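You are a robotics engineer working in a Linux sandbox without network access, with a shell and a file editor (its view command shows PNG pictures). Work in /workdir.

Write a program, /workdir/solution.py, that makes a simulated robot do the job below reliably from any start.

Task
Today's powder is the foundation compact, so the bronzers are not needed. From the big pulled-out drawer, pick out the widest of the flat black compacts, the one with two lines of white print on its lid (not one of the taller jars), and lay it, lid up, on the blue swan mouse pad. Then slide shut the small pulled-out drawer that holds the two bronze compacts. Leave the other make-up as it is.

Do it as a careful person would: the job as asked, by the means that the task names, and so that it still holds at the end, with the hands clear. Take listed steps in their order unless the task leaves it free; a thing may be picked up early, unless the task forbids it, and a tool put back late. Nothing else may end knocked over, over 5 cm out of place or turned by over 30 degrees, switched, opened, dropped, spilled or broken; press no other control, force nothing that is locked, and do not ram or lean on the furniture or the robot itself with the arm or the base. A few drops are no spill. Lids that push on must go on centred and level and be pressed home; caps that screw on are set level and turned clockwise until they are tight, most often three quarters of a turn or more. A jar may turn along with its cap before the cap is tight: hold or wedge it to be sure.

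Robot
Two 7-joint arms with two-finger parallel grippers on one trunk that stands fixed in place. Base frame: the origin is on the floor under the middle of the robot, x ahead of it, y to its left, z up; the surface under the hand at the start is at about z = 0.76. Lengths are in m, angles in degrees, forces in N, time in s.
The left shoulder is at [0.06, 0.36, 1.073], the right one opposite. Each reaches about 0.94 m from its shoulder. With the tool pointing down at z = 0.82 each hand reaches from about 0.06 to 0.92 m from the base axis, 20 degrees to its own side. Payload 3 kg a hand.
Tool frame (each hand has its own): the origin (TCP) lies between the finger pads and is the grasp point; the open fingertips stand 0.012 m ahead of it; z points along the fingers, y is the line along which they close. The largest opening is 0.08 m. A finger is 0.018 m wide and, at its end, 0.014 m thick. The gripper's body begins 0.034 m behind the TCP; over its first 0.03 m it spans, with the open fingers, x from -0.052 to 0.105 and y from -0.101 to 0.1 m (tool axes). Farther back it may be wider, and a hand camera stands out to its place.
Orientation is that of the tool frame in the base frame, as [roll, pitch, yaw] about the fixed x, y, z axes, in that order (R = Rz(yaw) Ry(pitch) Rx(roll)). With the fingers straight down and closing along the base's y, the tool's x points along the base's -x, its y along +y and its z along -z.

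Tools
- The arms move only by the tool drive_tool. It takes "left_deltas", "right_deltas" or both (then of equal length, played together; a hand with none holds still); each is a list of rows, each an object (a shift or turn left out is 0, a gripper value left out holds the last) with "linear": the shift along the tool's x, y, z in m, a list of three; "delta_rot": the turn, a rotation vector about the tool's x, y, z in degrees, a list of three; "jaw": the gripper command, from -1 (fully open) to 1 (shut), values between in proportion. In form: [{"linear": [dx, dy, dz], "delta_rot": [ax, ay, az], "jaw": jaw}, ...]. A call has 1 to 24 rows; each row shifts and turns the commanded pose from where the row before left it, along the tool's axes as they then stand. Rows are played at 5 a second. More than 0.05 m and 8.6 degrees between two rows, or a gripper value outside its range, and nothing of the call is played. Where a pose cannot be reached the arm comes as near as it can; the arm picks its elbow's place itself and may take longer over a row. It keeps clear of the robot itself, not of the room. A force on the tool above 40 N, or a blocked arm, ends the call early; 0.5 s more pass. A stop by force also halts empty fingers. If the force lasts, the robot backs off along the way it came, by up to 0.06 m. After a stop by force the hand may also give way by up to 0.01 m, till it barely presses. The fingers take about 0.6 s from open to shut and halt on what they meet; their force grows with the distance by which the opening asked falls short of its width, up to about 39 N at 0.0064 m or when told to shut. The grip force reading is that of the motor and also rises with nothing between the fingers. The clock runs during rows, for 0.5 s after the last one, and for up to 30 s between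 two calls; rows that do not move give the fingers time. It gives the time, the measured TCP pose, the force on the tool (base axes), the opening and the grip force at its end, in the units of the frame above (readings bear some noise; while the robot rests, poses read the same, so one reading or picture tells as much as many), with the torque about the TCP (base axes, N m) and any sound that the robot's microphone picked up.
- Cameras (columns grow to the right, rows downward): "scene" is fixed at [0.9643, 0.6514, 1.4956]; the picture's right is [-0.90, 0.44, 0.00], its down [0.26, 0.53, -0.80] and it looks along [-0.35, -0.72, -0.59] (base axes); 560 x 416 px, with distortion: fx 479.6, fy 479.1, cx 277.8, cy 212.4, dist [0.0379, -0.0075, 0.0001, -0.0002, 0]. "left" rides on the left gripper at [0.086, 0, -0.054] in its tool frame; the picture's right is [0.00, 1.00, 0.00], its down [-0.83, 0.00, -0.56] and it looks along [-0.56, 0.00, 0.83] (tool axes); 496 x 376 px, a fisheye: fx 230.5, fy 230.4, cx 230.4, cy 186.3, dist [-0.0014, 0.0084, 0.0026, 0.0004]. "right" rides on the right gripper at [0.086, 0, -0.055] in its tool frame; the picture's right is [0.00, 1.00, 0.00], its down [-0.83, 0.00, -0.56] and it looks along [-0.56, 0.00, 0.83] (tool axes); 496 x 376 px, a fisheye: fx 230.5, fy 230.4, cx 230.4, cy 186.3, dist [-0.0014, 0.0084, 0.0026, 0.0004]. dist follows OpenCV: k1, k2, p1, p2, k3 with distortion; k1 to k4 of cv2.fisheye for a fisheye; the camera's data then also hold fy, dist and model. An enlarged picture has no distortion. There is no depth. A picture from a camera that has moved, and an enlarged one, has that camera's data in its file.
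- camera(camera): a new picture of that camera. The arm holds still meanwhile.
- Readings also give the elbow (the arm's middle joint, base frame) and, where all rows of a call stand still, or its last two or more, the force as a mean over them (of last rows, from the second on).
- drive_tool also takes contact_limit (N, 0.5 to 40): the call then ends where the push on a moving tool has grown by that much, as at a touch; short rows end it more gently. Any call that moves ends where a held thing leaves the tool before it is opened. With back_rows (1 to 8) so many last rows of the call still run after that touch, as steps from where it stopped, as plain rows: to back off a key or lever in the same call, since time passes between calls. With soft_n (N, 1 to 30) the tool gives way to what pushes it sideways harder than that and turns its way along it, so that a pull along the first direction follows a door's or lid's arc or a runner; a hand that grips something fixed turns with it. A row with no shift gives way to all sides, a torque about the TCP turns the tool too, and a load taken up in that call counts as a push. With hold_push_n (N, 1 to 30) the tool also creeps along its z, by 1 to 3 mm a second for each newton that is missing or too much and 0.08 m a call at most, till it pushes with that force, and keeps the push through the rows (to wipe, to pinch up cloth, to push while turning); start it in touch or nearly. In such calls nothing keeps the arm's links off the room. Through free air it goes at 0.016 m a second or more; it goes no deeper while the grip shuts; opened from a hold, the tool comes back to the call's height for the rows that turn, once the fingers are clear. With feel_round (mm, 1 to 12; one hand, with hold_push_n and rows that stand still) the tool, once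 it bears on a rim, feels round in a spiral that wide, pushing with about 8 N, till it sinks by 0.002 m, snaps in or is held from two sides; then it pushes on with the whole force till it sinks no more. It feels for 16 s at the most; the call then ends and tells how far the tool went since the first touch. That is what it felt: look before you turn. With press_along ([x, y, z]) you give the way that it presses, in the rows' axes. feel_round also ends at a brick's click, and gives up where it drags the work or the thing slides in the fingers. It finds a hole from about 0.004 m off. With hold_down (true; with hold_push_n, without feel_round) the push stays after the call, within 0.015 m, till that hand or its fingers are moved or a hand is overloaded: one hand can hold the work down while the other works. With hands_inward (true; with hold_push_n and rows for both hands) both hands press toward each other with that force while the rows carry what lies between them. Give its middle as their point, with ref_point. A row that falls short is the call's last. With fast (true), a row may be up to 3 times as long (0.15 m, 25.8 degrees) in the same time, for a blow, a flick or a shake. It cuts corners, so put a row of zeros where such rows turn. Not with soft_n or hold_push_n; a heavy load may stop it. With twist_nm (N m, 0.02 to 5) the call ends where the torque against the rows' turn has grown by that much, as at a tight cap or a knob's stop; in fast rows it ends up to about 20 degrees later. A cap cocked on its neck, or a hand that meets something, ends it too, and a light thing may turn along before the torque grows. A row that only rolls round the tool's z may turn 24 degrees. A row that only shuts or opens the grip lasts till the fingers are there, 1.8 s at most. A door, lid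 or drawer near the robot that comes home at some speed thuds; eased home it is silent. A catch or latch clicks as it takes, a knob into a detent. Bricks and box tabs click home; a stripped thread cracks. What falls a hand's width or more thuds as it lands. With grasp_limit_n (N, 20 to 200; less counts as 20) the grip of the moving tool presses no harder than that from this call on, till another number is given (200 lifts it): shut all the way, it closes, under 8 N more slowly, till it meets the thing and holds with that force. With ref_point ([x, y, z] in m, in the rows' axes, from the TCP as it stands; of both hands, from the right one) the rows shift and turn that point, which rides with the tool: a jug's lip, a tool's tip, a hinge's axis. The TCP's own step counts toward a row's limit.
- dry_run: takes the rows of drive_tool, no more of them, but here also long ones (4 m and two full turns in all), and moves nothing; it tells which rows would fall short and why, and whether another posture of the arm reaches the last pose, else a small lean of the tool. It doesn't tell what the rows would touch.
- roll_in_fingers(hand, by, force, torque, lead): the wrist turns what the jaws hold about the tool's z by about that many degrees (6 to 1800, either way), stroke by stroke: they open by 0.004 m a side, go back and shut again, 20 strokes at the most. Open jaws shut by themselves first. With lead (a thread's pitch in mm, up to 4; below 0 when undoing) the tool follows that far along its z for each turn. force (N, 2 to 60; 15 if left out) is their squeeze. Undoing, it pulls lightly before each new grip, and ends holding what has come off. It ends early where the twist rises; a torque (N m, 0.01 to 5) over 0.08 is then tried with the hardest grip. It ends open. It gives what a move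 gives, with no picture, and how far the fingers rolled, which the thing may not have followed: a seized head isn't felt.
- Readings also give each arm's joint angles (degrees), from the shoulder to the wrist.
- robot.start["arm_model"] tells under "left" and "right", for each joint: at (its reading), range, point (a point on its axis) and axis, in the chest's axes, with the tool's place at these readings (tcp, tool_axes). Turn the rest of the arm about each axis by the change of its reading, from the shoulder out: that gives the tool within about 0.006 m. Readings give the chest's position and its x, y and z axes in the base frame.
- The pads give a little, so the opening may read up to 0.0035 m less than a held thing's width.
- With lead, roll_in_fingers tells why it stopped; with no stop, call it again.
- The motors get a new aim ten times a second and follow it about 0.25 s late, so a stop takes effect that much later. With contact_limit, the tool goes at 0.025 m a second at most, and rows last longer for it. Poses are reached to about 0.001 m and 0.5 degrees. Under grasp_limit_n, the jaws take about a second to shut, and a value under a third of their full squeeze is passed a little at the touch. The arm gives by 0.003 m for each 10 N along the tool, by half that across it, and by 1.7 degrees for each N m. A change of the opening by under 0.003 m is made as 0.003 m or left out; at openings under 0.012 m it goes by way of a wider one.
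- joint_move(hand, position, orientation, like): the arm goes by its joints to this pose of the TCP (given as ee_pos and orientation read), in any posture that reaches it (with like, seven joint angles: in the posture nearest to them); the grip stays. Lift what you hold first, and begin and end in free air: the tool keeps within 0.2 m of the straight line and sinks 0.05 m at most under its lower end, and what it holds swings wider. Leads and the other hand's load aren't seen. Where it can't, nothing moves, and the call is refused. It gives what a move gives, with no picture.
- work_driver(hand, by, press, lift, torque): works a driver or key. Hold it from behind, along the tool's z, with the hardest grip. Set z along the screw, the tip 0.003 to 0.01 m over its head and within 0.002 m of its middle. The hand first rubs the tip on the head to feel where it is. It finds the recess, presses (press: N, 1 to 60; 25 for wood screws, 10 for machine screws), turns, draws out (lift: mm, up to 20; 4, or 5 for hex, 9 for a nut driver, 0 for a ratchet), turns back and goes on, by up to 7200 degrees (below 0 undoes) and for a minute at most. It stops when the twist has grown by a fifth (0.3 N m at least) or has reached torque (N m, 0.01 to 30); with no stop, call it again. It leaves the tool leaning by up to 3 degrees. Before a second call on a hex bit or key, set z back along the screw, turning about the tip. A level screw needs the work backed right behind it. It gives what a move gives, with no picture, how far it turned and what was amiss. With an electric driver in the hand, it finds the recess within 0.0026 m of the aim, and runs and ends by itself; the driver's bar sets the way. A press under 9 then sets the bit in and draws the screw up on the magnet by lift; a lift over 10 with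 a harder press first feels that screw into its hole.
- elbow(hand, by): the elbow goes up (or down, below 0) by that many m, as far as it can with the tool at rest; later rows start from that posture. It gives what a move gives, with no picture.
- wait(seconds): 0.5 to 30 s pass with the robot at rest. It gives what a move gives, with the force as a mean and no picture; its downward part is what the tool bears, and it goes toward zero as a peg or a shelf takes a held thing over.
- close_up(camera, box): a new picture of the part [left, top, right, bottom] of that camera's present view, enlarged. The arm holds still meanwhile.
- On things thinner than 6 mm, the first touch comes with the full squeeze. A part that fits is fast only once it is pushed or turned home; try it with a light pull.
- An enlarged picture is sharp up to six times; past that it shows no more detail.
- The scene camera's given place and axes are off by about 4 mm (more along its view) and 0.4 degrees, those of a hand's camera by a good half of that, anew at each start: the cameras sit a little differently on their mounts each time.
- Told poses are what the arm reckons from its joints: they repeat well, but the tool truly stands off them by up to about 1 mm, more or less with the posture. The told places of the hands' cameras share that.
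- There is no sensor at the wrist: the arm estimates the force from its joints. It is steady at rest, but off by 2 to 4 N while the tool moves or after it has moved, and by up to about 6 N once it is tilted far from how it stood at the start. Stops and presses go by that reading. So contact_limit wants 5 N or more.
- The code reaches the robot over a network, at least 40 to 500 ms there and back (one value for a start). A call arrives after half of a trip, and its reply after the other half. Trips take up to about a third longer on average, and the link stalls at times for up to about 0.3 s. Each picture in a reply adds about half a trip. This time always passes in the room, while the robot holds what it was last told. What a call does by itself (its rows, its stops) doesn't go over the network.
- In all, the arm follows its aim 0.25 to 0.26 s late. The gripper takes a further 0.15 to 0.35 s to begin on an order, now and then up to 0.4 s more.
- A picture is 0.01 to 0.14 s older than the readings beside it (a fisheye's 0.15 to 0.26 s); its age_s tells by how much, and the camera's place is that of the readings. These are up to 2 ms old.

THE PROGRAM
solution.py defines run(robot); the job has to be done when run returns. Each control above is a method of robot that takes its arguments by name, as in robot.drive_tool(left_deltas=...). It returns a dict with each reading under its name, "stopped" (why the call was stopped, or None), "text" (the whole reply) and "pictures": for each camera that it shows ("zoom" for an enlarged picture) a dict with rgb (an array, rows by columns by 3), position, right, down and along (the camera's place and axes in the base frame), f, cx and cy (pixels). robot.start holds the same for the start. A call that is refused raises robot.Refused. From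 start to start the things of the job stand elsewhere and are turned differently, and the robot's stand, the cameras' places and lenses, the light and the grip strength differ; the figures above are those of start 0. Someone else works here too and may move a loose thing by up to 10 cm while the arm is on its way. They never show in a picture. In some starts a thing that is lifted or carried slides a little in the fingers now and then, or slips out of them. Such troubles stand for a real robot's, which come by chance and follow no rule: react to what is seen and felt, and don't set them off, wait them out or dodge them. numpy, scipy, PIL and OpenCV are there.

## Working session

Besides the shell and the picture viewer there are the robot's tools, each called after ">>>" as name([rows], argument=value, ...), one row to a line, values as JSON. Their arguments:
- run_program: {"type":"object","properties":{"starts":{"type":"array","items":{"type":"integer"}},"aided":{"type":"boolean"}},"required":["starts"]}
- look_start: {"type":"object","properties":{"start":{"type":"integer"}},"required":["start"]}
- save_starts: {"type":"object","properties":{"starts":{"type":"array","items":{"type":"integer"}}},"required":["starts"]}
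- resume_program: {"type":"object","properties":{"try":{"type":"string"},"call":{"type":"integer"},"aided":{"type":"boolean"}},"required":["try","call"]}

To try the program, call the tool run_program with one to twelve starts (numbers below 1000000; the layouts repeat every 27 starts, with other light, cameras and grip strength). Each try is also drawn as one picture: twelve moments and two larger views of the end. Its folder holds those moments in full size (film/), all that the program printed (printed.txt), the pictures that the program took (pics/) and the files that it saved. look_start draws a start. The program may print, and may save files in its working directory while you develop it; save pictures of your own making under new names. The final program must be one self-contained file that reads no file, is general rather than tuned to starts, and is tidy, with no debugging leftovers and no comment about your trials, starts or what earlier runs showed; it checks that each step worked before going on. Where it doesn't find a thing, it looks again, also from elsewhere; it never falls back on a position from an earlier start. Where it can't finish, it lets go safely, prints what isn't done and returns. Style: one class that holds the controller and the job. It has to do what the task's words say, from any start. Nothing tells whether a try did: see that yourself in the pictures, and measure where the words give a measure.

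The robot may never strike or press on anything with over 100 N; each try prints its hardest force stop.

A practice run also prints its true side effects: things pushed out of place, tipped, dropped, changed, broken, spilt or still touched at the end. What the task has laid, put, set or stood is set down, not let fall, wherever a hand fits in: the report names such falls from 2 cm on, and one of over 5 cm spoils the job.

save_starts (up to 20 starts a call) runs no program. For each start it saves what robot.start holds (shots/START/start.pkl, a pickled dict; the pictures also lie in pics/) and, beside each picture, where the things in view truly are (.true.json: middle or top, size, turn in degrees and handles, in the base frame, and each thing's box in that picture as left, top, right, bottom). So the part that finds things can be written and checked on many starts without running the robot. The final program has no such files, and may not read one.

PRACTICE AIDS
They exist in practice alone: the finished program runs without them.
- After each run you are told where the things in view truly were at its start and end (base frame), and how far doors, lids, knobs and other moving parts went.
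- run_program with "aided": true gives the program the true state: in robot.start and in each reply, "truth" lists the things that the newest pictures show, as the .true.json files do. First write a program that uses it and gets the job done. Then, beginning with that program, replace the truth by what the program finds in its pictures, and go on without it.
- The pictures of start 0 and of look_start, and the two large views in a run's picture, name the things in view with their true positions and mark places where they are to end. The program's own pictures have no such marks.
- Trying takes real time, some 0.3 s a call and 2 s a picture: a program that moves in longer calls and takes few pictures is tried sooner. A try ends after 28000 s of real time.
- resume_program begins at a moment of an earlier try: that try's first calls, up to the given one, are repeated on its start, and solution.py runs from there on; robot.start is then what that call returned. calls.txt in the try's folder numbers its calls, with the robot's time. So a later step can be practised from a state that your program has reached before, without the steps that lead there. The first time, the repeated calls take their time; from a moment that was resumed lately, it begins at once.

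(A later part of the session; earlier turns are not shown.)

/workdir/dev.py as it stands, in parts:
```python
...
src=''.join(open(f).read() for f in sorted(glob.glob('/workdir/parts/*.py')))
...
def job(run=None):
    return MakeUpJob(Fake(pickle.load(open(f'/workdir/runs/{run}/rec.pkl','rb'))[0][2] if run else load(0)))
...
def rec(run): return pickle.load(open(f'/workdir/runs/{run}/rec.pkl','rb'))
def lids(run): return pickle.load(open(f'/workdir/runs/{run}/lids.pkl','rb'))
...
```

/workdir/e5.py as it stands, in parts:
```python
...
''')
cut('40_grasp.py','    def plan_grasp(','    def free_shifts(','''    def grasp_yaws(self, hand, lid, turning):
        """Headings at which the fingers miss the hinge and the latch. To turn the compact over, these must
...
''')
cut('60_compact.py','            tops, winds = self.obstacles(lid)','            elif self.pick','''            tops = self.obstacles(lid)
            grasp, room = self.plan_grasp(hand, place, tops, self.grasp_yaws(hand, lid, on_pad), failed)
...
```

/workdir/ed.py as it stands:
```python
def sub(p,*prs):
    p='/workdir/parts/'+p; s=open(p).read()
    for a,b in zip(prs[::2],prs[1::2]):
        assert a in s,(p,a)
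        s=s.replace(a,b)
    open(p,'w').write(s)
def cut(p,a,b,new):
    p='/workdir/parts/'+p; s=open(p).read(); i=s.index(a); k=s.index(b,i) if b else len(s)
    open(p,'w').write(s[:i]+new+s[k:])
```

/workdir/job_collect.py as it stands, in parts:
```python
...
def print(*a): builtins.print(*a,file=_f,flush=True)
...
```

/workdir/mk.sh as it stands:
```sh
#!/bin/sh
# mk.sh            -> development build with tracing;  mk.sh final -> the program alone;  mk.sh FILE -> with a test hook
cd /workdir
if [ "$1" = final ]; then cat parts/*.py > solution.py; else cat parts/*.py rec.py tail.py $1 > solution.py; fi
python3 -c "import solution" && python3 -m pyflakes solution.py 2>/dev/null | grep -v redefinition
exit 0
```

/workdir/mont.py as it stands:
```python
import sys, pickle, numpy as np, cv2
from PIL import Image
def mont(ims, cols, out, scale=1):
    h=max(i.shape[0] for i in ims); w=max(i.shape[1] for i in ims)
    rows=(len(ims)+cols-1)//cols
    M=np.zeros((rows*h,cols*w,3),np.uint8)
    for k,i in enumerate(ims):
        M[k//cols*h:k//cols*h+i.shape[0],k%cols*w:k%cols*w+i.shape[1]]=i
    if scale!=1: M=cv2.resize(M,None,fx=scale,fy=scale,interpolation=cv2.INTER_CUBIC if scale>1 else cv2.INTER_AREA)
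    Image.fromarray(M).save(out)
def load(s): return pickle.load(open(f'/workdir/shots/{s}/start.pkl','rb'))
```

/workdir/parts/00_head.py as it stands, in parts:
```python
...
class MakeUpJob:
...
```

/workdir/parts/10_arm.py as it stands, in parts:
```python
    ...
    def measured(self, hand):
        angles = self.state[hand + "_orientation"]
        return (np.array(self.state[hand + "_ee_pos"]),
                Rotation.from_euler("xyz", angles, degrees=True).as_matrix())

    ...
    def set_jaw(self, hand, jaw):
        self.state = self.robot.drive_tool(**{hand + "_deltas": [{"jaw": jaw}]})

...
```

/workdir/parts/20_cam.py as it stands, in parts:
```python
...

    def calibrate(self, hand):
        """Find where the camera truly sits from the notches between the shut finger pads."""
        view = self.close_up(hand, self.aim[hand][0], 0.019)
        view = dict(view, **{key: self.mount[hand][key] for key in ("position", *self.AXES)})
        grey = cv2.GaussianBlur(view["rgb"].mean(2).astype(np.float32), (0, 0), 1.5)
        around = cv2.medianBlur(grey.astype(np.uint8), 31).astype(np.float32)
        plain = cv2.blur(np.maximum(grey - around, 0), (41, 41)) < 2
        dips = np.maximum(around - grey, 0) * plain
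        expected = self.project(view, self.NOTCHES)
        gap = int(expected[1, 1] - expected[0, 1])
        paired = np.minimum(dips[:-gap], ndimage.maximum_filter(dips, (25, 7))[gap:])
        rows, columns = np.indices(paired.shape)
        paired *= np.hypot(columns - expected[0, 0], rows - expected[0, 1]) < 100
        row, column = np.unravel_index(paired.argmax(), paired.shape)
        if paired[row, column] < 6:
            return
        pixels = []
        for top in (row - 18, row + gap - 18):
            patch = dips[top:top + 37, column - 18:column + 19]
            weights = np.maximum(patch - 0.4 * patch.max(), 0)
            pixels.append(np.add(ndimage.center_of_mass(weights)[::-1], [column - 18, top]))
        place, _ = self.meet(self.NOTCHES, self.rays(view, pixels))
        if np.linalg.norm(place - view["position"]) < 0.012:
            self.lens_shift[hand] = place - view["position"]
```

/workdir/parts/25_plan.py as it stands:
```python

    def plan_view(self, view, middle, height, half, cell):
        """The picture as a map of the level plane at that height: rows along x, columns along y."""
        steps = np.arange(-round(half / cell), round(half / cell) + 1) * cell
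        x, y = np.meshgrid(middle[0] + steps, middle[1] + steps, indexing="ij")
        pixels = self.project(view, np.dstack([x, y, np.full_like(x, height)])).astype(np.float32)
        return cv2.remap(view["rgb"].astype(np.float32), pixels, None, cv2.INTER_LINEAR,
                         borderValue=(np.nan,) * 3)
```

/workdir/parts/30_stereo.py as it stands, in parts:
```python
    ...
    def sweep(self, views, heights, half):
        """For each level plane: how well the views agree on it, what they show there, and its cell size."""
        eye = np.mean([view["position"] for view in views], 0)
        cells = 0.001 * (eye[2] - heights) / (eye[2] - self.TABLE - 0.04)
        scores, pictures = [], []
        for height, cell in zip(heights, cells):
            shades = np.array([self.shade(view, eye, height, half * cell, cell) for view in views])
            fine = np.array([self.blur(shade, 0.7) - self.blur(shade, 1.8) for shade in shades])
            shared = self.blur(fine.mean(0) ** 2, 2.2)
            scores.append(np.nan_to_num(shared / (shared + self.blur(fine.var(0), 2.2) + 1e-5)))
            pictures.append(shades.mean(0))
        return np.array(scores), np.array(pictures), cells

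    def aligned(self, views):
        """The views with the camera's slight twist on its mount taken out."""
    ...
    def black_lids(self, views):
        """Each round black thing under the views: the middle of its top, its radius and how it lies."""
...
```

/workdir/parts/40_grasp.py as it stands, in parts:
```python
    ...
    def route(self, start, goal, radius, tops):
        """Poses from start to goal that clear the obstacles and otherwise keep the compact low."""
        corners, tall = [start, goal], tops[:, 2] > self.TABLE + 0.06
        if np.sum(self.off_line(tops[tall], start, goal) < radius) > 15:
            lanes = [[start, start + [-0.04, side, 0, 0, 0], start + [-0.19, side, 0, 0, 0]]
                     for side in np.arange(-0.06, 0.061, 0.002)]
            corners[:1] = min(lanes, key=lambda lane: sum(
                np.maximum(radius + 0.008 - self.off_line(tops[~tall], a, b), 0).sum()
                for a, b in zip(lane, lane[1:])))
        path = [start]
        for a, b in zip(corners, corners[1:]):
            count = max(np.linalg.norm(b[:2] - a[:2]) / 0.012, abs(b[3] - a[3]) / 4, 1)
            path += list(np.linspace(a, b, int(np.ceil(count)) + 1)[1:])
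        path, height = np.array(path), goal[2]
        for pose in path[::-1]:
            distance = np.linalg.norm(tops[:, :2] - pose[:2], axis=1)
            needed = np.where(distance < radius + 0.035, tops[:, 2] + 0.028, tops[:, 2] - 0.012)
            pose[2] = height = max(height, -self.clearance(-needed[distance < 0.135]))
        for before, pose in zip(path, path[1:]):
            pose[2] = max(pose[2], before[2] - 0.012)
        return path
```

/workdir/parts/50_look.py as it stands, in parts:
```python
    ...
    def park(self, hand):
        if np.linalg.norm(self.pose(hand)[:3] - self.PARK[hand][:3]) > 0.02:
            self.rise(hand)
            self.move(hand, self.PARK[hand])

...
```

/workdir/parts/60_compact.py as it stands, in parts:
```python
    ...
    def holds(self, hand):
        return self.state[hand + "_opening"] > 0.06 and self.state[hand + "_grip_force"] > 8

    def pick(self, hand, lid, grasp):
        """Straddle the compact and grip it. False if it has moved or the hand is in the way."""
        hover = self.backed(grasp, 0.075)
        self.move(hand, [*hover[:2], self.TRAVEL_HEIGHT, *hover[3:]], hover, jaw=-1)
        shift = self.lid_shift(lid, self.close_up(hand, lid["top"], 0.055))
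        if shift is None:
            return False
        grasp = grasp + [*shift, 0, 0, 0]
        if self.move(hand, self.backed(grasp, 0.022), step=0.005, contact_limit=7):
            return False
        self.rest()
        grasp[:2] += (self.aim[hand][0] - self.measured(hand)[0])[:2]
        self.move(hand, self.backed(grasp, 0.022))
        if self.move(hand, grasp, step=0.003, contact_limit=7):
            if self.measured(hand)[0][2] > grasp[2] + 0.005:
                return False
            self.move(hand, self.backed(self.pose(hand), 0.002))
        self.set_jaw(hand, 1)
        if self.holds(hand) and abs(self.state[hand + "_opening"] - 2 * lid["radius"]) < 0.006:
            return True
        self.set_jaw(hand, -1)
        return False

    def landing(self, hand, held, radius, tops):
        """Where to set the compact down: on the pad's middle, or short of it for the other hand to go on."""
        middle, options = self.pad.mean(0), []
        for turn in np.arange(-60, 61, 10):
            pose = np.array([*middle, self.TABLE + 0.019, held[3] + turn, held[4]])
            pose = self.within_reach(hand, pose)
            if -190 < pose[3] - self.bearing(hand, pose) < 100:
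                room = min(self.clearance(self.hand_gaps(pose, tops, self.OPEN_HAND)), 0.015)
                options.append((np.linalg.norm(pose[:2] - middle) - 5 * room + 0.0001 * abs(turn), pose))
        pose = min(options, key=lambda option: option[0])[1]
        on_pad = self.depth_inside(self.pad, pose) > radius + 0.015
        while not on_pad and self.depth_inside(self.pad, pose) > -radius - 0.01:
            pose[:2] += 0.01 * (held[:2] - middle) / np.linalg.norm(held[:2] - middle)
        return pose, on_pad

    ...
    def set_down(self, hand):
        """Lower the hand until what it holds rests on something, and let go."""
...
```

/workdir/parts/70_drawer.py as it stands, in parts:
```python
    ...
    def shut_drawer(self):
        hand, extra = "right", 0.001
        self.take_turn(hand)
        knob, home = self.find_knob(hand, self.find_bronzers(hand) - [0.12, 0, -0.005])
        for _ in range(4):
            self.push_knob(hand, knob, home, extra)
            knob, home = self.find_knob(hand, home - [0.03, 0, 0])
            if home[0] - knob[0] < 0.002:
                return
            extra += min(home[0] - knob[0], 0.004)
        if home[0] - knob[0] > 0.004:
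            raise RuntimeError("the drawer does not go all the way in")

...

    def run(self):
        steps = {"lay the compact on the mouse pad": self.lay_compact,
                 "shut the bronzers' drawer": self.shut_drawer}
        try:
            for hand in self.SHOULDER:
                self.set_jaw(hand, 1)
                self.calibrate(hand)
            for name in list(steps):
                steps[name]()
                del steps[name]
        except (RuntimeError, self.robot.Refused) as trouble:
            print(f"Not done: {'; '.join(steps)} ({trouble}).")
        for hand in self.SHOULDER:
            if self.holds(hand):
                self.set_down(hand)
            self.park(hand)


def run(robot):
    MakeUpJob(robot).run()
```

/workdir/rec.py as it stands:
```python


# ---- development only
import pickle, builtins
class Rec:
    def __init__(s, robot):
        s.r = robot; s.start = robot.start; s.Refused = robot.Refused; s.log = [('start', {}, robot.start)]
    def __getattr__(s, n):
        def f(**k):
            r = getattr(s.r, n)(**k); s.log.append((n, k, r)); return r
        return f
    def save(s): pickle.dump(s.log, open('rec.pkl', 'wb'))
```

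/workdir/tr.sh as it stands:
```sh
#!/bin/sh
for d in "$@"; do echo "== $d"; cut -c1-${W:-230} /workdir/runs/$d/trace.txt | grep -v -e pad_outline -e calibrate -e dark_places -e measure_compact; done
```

>>> run_program(starts=[12,20,17], aided=true)

```text
start 12: the program ran to its end; ended at 208 s after 118 calls; force stops 0; side effects: none; picture: runs/023_start12/film.png
truly, at the start (base frame, m): large black compact middle [0.718, 0.025, 0.778], turned -88.0 degrees; swan mouse pad top [0.349, -0.006, 0.764], turned -93.0 degrees; upper narrow unit middle drawer middle [0.852, -0.206, 1.008], slid to 0.15 (shut 0.0, open 0.176); sunny bronzer compact lid middle [0.828, -0.177, 1.011], turned to -0.0 degrees (shut 0.0, open 115.0); sunny bronzer compact middle [0.828, -0.177, 1.001], turned -78.0 degrees; amber bronzer compact lid middle [0.888, -0.235, 1.011], turned to -0.0 degrees (shut 0.0, open 115.0); amber bronzer compact middle [0.888, -0.235, 1.001], turned -78.0 degrees; lipstick middle [0.947, -0.247, 1.058], turned -75.0 degrees; little peach compact lid middle [0.624, 0.097, 0.783], turned to -0.0 degrees (shut 0.0, open 115.0)
truly, at the end (base frame, m): large black compact middle [0.349, -0.005, 0.77], turned -68.0 degrees; swan mouse pad top [0.349, -0.006, 0.764], turned -93.0 degrees; upper narrow unit middle drawer middle [0.852, -0.206, 1.008], slid to 0.15 (shut 0.0, open 0.176)
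truly, parts that move: upper narrow unit middle drawer slides from 0 (shut) to 176 (open) mm: 150 at the start, 150 to 150 on the way, 150 at the end; sunny bronzer compact lid turns from 0 (shut) to 115 (open) degrees: -0 at the start, -0 to -0 on the way, -0 at the end; amber bronzer compact lid turns from 0 (shut) to 115 (open) degrees: -0 at the start, -0 to -0 on the way, -0 at the end; little peach compact lid turns from 0 (shut) to 115 (open) degrees: -0 at the start, -0 to -0 on the way, -0 at the end; lilac compact lid turns from 0 (shut) to 115 (open) degrees: -0 at the start, -0 to -0 on the way, -0 at the end; large black compact lid turns from 0 (shut) to 115 (open) degrees: -0 at the start, -0 to -0 on the way, -0 at the end; large unit bottom drawer slides from 0 (shut) to 306 (open) mm: 301 at the start, 299.9 to 301.1 on the way, 299.9 at the end; grey compact lid turns from 0 (shut) to 115 (open) degrees: -0 at the start, -0 to -0 on the way, -0 at the end

start 20: the program ran to its end; ended at 181 s after 99 calls; force stops 0; side effects: none; picture: runs/023_start20/film.png
truly, at the start (base frame, m): large black compact middle [0.718, 0.125, 0.778], turned -88.0 degrees; swan mouse pad top [0.432, 0.089, 0.764], turned 21.0 degrees; upper narrow unit middle drawer middle [0.852, -0.106, 1.008], slid to 0.15 (shut 0.0, open 0.176); sunny bronzer compact lid middle [0.828, -0.077, 1.011], turned to -0.0 degrees (shut 0.0, open 115.0); sunny bronzer compact middle [0.828, -0.077, 1.001], turned -78.0 degrees; amber bronzer compact lid middle [0.888, -0.135, 1.011], turned to -0.0 degrees (shut 0.0, open 115.0); amber bronzer compact middle [0.888, -0.135, 1.001], turned -78.0 degrees; lipstick middle [0.947, -0.147, 1.058], turned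 -75.0 degrees; lipstick middle [0.954, -0.091, 1.058], turned -101.0 degrees; lipstick cap middle [0.963, -0.143, 1.058], turned -75.0 degrees; nail polish cap middle [0.937, -0.293, 0.961], turned -67.0 degrees; nail polish cap middle [0.931, -0.332, 0.961], turned -73.0 degrees; lipstick middle [0.95, -0.058, 1.058], turned -95.0 degrees; lipstick cap middle [0.971, -0.095, 1.058], turned -101.0 degrees; brush rinse bottle cap middle [0.918, -0.222, 0.913], turned -90.0 degrees; stopwatch middle [0.572, -0.217, 0.769], turned -93.0 degrees
truly, at the end (base frame, m): large black compact middle [0.439, 0.086, 0.77], turned -93.0 degrees; swan mouse pad top [0.432, 0.089, 0.764], turned 21.0 degrees; upper narrow unit middle drawer middle [0.852, -0.106, 1.008], slid to 0.15 (shut 0.0, open 0.176)
truly, parts that move: upper narrow unit middle drawer slides from 0 (shut) to 176 (open) mm: 150 at the start, 150 to 150 on the way, 150 at the end; sunny bronzer compact lid turns from 0 (shut) to 115 (open) degrees: -0 at the start, -0 to -0 on the way, -0 at the end; amber bronzer compact lid turns from 0 (shut) to 115 (open) degrees: -0 at the start, -0 to -0 on the way, -0 at the end; little peach compact lid turns from 0 (shut) to 115 (open) degrees: -0 at the start, -0 to -0 on the way, -0 at the end; lilac compact lid turns from 0 (shut) to 115 (open) degrees: -0 at the start, -0 to -0 on the way, -0 at the end; large black compact lid turns from 0 (shut) to 115 (open) degrees: -0 at the start, -0 to -0 on the way, -0 at the end; large unit bottom drawer slides from 0 (shut) to 306 (open) mm: 301 at the start, 300.8 to 301 on the way, 300.8 at the end; grey compact lid turns from 0 (shut) to 115 (open) degrees: -0 at the start, -0 to -0 on the way, -0 at the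 end

start 17: the program ran to its end; ended at 198 s after 103 calls; force stops 0; side effects: none; picture: runs/023_start17/film.png
truly, at the start (base frame, m): large black compact middle [0.768, 0.075, 0.778], turned -88.0 degrees; swan mouse pad top [0.422, 0.033, 0.764], turned 15.0 degrees; upper narrow unit middle drawer middle [0.902, -0.156, 1.008], slid to 0.15 (shut 0.0, open 0.176); sunny bronzer compact lid middle [0.878, -0.127, 1.011], turned to -0.0 degrees (shut 0.0, open 115.0); sunny bronzer compact middle [0.878, -0.127, 1.001], turned -78.0 degrees; stopwatch middle [0.622, -0.267, 0.769], turned -93.0 degrees; stopwatch lanyard middle [0.574, -0.26, 0.762]; amber bronzer compact lid middle [0.938, -0.185, 1.011], turned to -0.0 degrees (shut 0.0, open 115.0); whistle middle [0.589, -0.215, 0.769], turned -100.0 degrees; amber bronzer compact middle [0.938, -0.185, 1.001], turned -78.0 degrees; stopwatch lanyard middle [0.583, -0.189, 0.763]; knotted lanyard hank middle [0.618, -0.182, 0.767], turned -98.0 degrees; lipstick middle [0.997, -0.197, 1.058], turned -75.0 degrees
truly, at the end (base frame, m): large black compact middle [0.417, 0.027, 0.77], turned -88.0 degrees; swan mouse pad top [0.422, 0.033, 0.764], turned 15.0 degrees; upper narrow unit middle drawer middle [0.902, -0.156, 1.008], slid to 0.15 (shut 0.0, open 0.176)
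truly, parts that move: upper narrow unit middle drawer slides from 0 (shut) to 176 (open) mm: 150 at the start, 150 to 150 on the way, 150 at the end; sunny bronzer compact lid turns from 0 (shut) to 115 (open) degrees: -0 at the start, -0 to -0 on the way, -0 at the end; amber bronzer compact lid turns from 0 (shut) to 115 (open) degrees: -0 at the start, -0 to -0 on the way, -0 at the end; little peach compact lid turns from 0 (shut) to 115 (open) degrees: -0 at the start, -0 to -0 on the way, -0 at the end; lilac compact lid turns from 0 (shut) to 115 (open) degrees: -0 at the start, -0 to -0 on the way, -0 at the end; large black compact lid turns from 0 (shut) to 115 (open) degrees: -0 at the start, -0 to 0.1 on the way, -0 at the end; grey compact lid turns from 0 (shut) to 115 (open) degrees: -0 at the start, -0 to -0 on the way, -0 at the end; large unit bottom drawer slides from 0 (shut) to 306 (open) mm: 301 at the start, 299.6 to 301.4 on the way, 299.6 at the end
```

```bash
cd /workdir && python3 ev.py $(ls runs | tail -3) | cut -c1-150 | head -70
```

```text
023_start12 119 
   35l hold  tcp[-1, -1, 787] c[0, -1, 778] t0
   38l free  tcp[-91, -8, 866] c[-92, -6, 787] t14
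   63l free  the force on the tool c tcp[-92, -6, 805] c[-23, -8, 778] t0
   93l hold  tcp[-23, -9, 786] c[-23, -8, 778] t0
   101l hold  the force on the tool c tcp[-369, -31, 778] c[-369, -30, 770] t0
   102l free  tcp[-369, -31, 778] c[-369, -30, 770] t0
023_start17 104 
   35l hold  tcp[-1, 0, 788] c[0, -1, 778] t0
   38l free  tcp[-89, 1, 868] c[-87, 1, 778] t0
   58l free  the force on the tool c tcp[-84, 1, 805] c[-86, 1, 778] t0
   78l hold  tcp[-56, -4, 786] c[-57, -4, 778] t0
   86l hold  the force on the tool c tcp[-350, -48, 778] c[-351, -48, 770] t0
   87l free  tcp[-350, -48, 778] c[-351, -48, 770] t0
023_start20 100 
   33l hold  tcp[0, 1, 787] c[0, 0, 778] t0
   35l free  the held thing left the tcp[-19, -15, 839] c[-18, -15, 778] t0
   74l hold  tcp[-18, -14, 786] c[-17, -15, 778] t0
   82l hold  the force on the tool c tcp[-280, -37, 777] c[-279, -39, 770] t0
   83l free  tcp[-281, -37, 777] c[-279, -39, 770] t0
```

```bash
cd /workdir && cat > t9.py <<'E'
from dev import *
import inspect,textwrap,re
s=src[src.index('    def calibrate('):src.index('    def plan_view(')]
s=textwrap.dedent(s).replace('    if paired[row, column] < 6:','    self.q=(paired[row,column],np.max(np.where(np.hypot(rows-row,columns-column)>15,paired,0)))\n    if paired[row, column] < 6:').replace('    if np.linalg.norm(place -','    self.miss=_\n    if np.linalg.norm(place -')
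exec(s); MakeUpJob.calibrate=calibrate
seen=set()
for run in sorted(glob.glob('runs/01[4-6]_*')):
    run=run[5:]; R=rec(run); j=job(run); o=[]
    Z=[r[2]['pictures']['zoom'] for r in R if r[0]=='close_up'][:2]
    for h,z in zip(('left','right'),Z):
        j.close_up=lambda *a:z; j.calibrate(h); o.append('%4.0f/%3.0f miss %.2f'%(*j.q,j.miss*1e3))
    print(run,o,end='\n')
j=job('016_start12'); l=lids('016_start12')[0]
V=[dict(v,rgb=np.clip(128+np.random.randn(*v['rgb'].shape)*3,0,255).astype(np.uint8)) for v in l['views']]
print(j.black_lids(j.aligned(V)))
E
python3 t9.py
```

```text
014_start5 ['  29/  3 miss 0.01', '  31/  3 miss 0.01']
015_start2 ['  29/  2 miss 0.00', '  26/  2 miss 0.01']
015_start3 ['  24/  4 miss 0.04', '  26/  2 miss 0.06']
015_start4 ['  22/  1 miss 0.01', '  28/  2 miss 0.02']
015_start8 ['  31/  2 miss 0.02', '  37/  4 miss 0.00']
016_start11 ['  27/  3 miss 0.02', '  29/  2 miss 0.02']
016_start12 ['  28/  2 miss 0.02', '  30/  3 miss 0.03']
016_start14 ['  29/  3 miss 0.01', '  35/  2 miss 0.03']
016_start15 ['  23/  3 miss 0.02', '  27/  2 miss 0.00']
016_start16 ['  28/ 10 miss 0.05', '  37/  1 miss 0.01']
016_start17 ['  27/  5 miss 0.01', '  30/  4 miss 0.06']
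016_start18 ['  37/  3 miss 0.00', '  37/  3 miss 0.01']
016_start20 ['  29/  2 miss 0.01', '  34/  3 miss 0.01']
[]
```

```bash
cd /workdir && cat > e6.py <<'E'
from ed import *
sub('70_drawer.py','hand, extra = "right", 0.001','hand, extra = "right", 0.002')
cut('70_drawer.py','    def run(self):','\n\ndef run(robot)','''    def clear_hands(self):
        for hand in self.SHOULDER:
            if self.holds(hand):
                self.set_down(hand)
            self.park(hand)

    def run(self):
        steps = {"lay the compact on the mouse pad": self.lay_compact,
                 "shut the bronzers' drawer": self.shut_drawer}
        try:
            for hand in self.SHOULDER:
                self.set_jaw(hand, 1)
                self.calibrate(hand)
            for name in list(steps):
                steps[name]()
                del steps[name]
        except (RuntimeError, ValueError, cv2.error, self.robot.Refused) as trouble:
            print(f"Not done: {'; '.join(steps)} ({trouble}).")
            self.aim = {hand: self.measured(hand) for hand in self.SHOULDER}
        self.clear_hands()
''')
sub('60_compact.py','np.arange(-60, 61, 10)','np.arange(-90, 91, 10)')
sub('40_grasp.py','tops[:, 2] + 0.028','tops[:, 2] + 0.032')
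E
python3 e6.py
cat > hk.py <<'E'

def HOOK(j):
    j.shut_drawer = lambda: None
    if j.robot.start['left_ee_pos'][2] < 1.17:
        fp = j.find_pad
        def once(views):
            fp(views); j.pad = j.pad + [0.03, 0.095]; j.find_pad = fp
        j.find_pad = once
    else:
        la = j.landing
        def short(hand, *a):
            j.MAX_STRETCH = 0.47 if hand == 'left' else 0.712
            r = la(hand, *a); j.MAX_STRETCH = 0.712
            return r
        j.landing = short
    j.run()
E
python3 -c "
from mont import load
print([load(s)['left_ee_pos'][2] for s in (14,15)])"; ./mk.sh hk.py
```

```text
[1.1599, 1.1692]
```

>>> run_program(starts=[14,15], aided=true)

```text
start 14: the program ran to its end; ended at 110 s after 67 calls; force stops 0; side effects: none; picture: runs/024_start14/film.png
truly, at the start (base frame, m): large black compact middle [0.768, 0.075, 0.778], turned -88.0 degrees; swan mouse pad top [0.433, -0.29, 0.764], turned 99.0 degrees; upper narrow unit middle drawer middle [0.902, -0.156, 1.008], slid to 0.15 (shut 0.0, open 0.176); little peach compact lid middle [0.674, 0.147, 0.783], turned to -0.0 degrees (shut 0.0, open 115.0); little peach compact middle [0.675, 0.147, 0.776], turned -110.0 degrees; lilac compact lid middle [0.674, -0.001, 0.788], turned to -0.0 degrees (shut 0.0, open 115.0); kabuki brush middle [0.762, 0.127, 0.801], turned -90.0 degrees; lilac compact middle [0.674, -0.001, 0.778], turned -50.0 degrees; large black compact lid middle [0.768, 0.075, 0.788], turned to -0.0 degrees (shut 0.0, open 115.0); sunny bronzer compact lid middle [0.878, -0.127, 1.011], turned to -0.0 degrees (shut 0.0, open 115.0)
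truly, at the end (base frame, m): large black compact middle [0.429, -0.292, 0.77], turned -88.0 degrees; swan mouse pad top [0.433, -0.29, 0.764], turned 100.0 degrees; upper narrow unit middle drawer middle [0.902, -0.156, 1.008], slid to 0.15 (shut 0.0, open 0.176)
truly, parts that move: upper narrow unit middle drawer slides from 0 (shut) to 176 (open) mm: 150 at the start, 150 to 150 on the way, 150 at the end; little peach compact lid turns from 0 (shut) to 115 (open) degrees: -0 at the start, -0 to -0 on the way, -0 at the end; lilac compact lid turns from 0 (shut) to 115 (open) degrees: -0 at the start, -0 to -0 on the way, -0 at the end; large black compact lid turns from 0 (shut) to 115 (open) degrees: -0 at the start, -0 to 0.1 on the way, -0 at the end; sunny bronzer compact lid turns from 0 (shut) to 115 (open) degrees: -0 at the start, -0 to -0 on the way, -0 at the end; grey compact lid turns from 0 (shut) to 115 (open) degrees: -0 at the start, -0 to -0 on the way, -0 at the end; large unit bottom drawer slides from 0 (shut) to 306 (open) mm: 301 at the start, 301 to 301.1 on the way, 301.1 at the end; small black compact lid turns from 0 (shut) to 115 (open) degrees: -0 at the start, -0 to -0 on the way, -0 at the end

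start 15: the program ran to its end; ended at 165 s after 92 calls; force stops 0; side effects: none; picture: runs/024_start15/film.png
truly, at the start (base frame, m): large black compact middle [0.718, 0.075, 0.778], turned -88.0 degrees; swan mouse pad top [0.333, -0.266, 0.764], turned 173.0 degrees; upper narrow unit middle drawer middle [0.852, -0.156, 1.008], slid to 0.15 (shut 0.0, open 0.176); sunny bronzer compact lid middle [0.828, -0.127, 1.011], turned to -0.0 degrees (shut 0.0, open 115.0); perfume roller cap middle [0.931, 0.018, 1.009], turned 96.0 degrees; sunny bronzer compact middle [0.828, -0.127, 1.001], turned -78.0 degrees; perfume roller cap middle [0.937, -0.007, 1.009], turned 87.0 degrees; kabuki brush middle [0.712, 0.127, 0.801], turned -90.0 degrees; perfume roller middle [0.965, 0.021, 1.009], turned 96.0 degrees; little peach compact lid middle [0.624, 0.147, 0.783], turned to -0.0 degrees (shut 0.0, open 115.0); lipstick middle [0.95, -0.108, 1.058], turned -95.0 degrees; large black compact lid middle [0.718, 0.075, 0.788], turned to -0.0 degrees (shut 0.0, open 115.0); perfume roller middle [0.971, -0.009, 1.009], turned 87.0 degrees; little peach compact middle [0.625, 0.147, 0.776], turned -110.0 degrees; lilac compact lid middle [0.624, -0.001, 0.788], turned to -0.0 degrees (shut 0.0, open 115.0); large unit bottom drawer middle [0.754, 0.08, 0.789], slid to 0.301 (shut 0.0, open 0.306)
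truly, at the end (base frame, m): large black compact middle [0.328, -0.269, 0.77], turned -91.0 degrees; swan mouse pad top [0.333, -0.266, 0.764], turned 173.0 degrees; upper narrow unit middle drawer middle [0.852, -0.156, 1.008], slid to 0.15 (shut 0.0, open 0.176)
truly, parts that move: upper narrow unit middle drawer slides from 0 (shut) to 176 (open) mm: 150 at the start, 150 to 150 on the way, 150 at the end; sunny bronzer compact lid turns from 0 (shut) to 115 (open) degrees: -0 at the start, -0 to -0 on the way, -0 at the end; little peach compact lid turns from 0 (shut) to 115 (open) degrees: -0 at the start, -0 to -0 on the way, -0 at the end; large black compact lid turns from 0 (shut) to 115 (open) degrees: -0 at the start, -0 to 0.1 on the way, -0 at the end; lilac compact lid turns from 0 (shut) to 115 (open) degrees: -0 at the start, -0 to -0 on the way, -0 at the end; large unit bottom drawer slides from 0 (shut) to 306 (open) mm: 301 at the start, 301 to 301.1 on the way, 301.1 at the end; amber bronzer compact lid turns from 0 (shut) to 115 (open) degrees: -0 at the start, -0 to -0 on the way, -0 at the end; grey compact lid turns from 0 (shut) to 115 (open) degrees: -0 at the start, -0 to -0 on the way, -0 at the end
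```

```bash
cd /workdir && python3 ev.py $(ls runs | tail -2) | cut -c1-150 | head -70; W=120 ./tr.sh $(ls runs | tail -2) | grep -e == -e landing
```

```text
024_start14 68 
   35l hold  tcp[-2, -1, 786] c[0, -1, 778] t0
   48l hold  the force on the tool c tcp[-340, -367, 778] c[-339, -367, 770] t0
   49l free  tcp[-340, -367, 778] c[-339, -367, 770] t0
024_start15 93 
   35l hold  tcp[-1, 1, 787] c[0, -1, 778] t0
   37l free  the held thing left the tcp[-19, -21, 861] c[-19, -22, 778] t0
   58l hold  tcp[-20, -21, 787] c[-19, -22, 778] t0
   71l hold  the force on the tool c tcp[-391, -343, 799] c[-390, -344, 787] t0
   73l hold  the force on the tool c tcp[-391, -343, 781] c[-390, -344, 770] t0
   74l free  tcp[-391, -343, 781] c[-390, -344, 770] t0
== 024_start14
36 56.7 landing [[0.4581, -0.1999, 0.779, -45.9321, 0.0],True]
42 68.5 landing [[0.4273, -0.2928, 0.779, -45.9321, 0.0],True]
== 024_start15
36 62.4 landing [[0.3579, -0.1719, 0.779, -47.3368, 0.0],True]
59 108.5 landing [[0.3579, -0.1719, 0.779, -49.5978, 0.0],True]
65 120.4 landing [[0.3283, -0.2679, 0.779, -49.5978, 0.0],True]
```

```bash
cd /workdir && cat mk.sh && ./mk.sh final && wc -l solution.py && awk 'length>120' solution.py | wc -l; python3 -m pyflakes solution.py; wc -l parts/*.py
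```

```text
#!/bin/sh
# mk.sh            -> development build with tracing;  mk.sh final -> the program alone;  mk.sh FILE -> with a test hook
cd /workdir
if [ "$1" = final ]; then cat parts/*.py > solution.py; else cat parts/*.py rec.py tail.py $1 > solution.py; fi
python3 -c "import solution" && python3 -m pyflakes solution.py 2>/dev/null | grep -v redefinition
exit 0
887 solution.py
0
   43 parts/00_head.py
   73 parts/10_arm.py
   83 parts/20_cam.py
    8 parts/25_plan.py
  148 parts/30_stereo.py
   44 parts/35_table.py
  116 parts/40_grasp.py
   53 parts/45_knob.py
   93 parts/50_look.py
  137 parts/60_compact.py
   89 parts/70_drawer.py
  887 total
python3.13: No module named pyflakes
```

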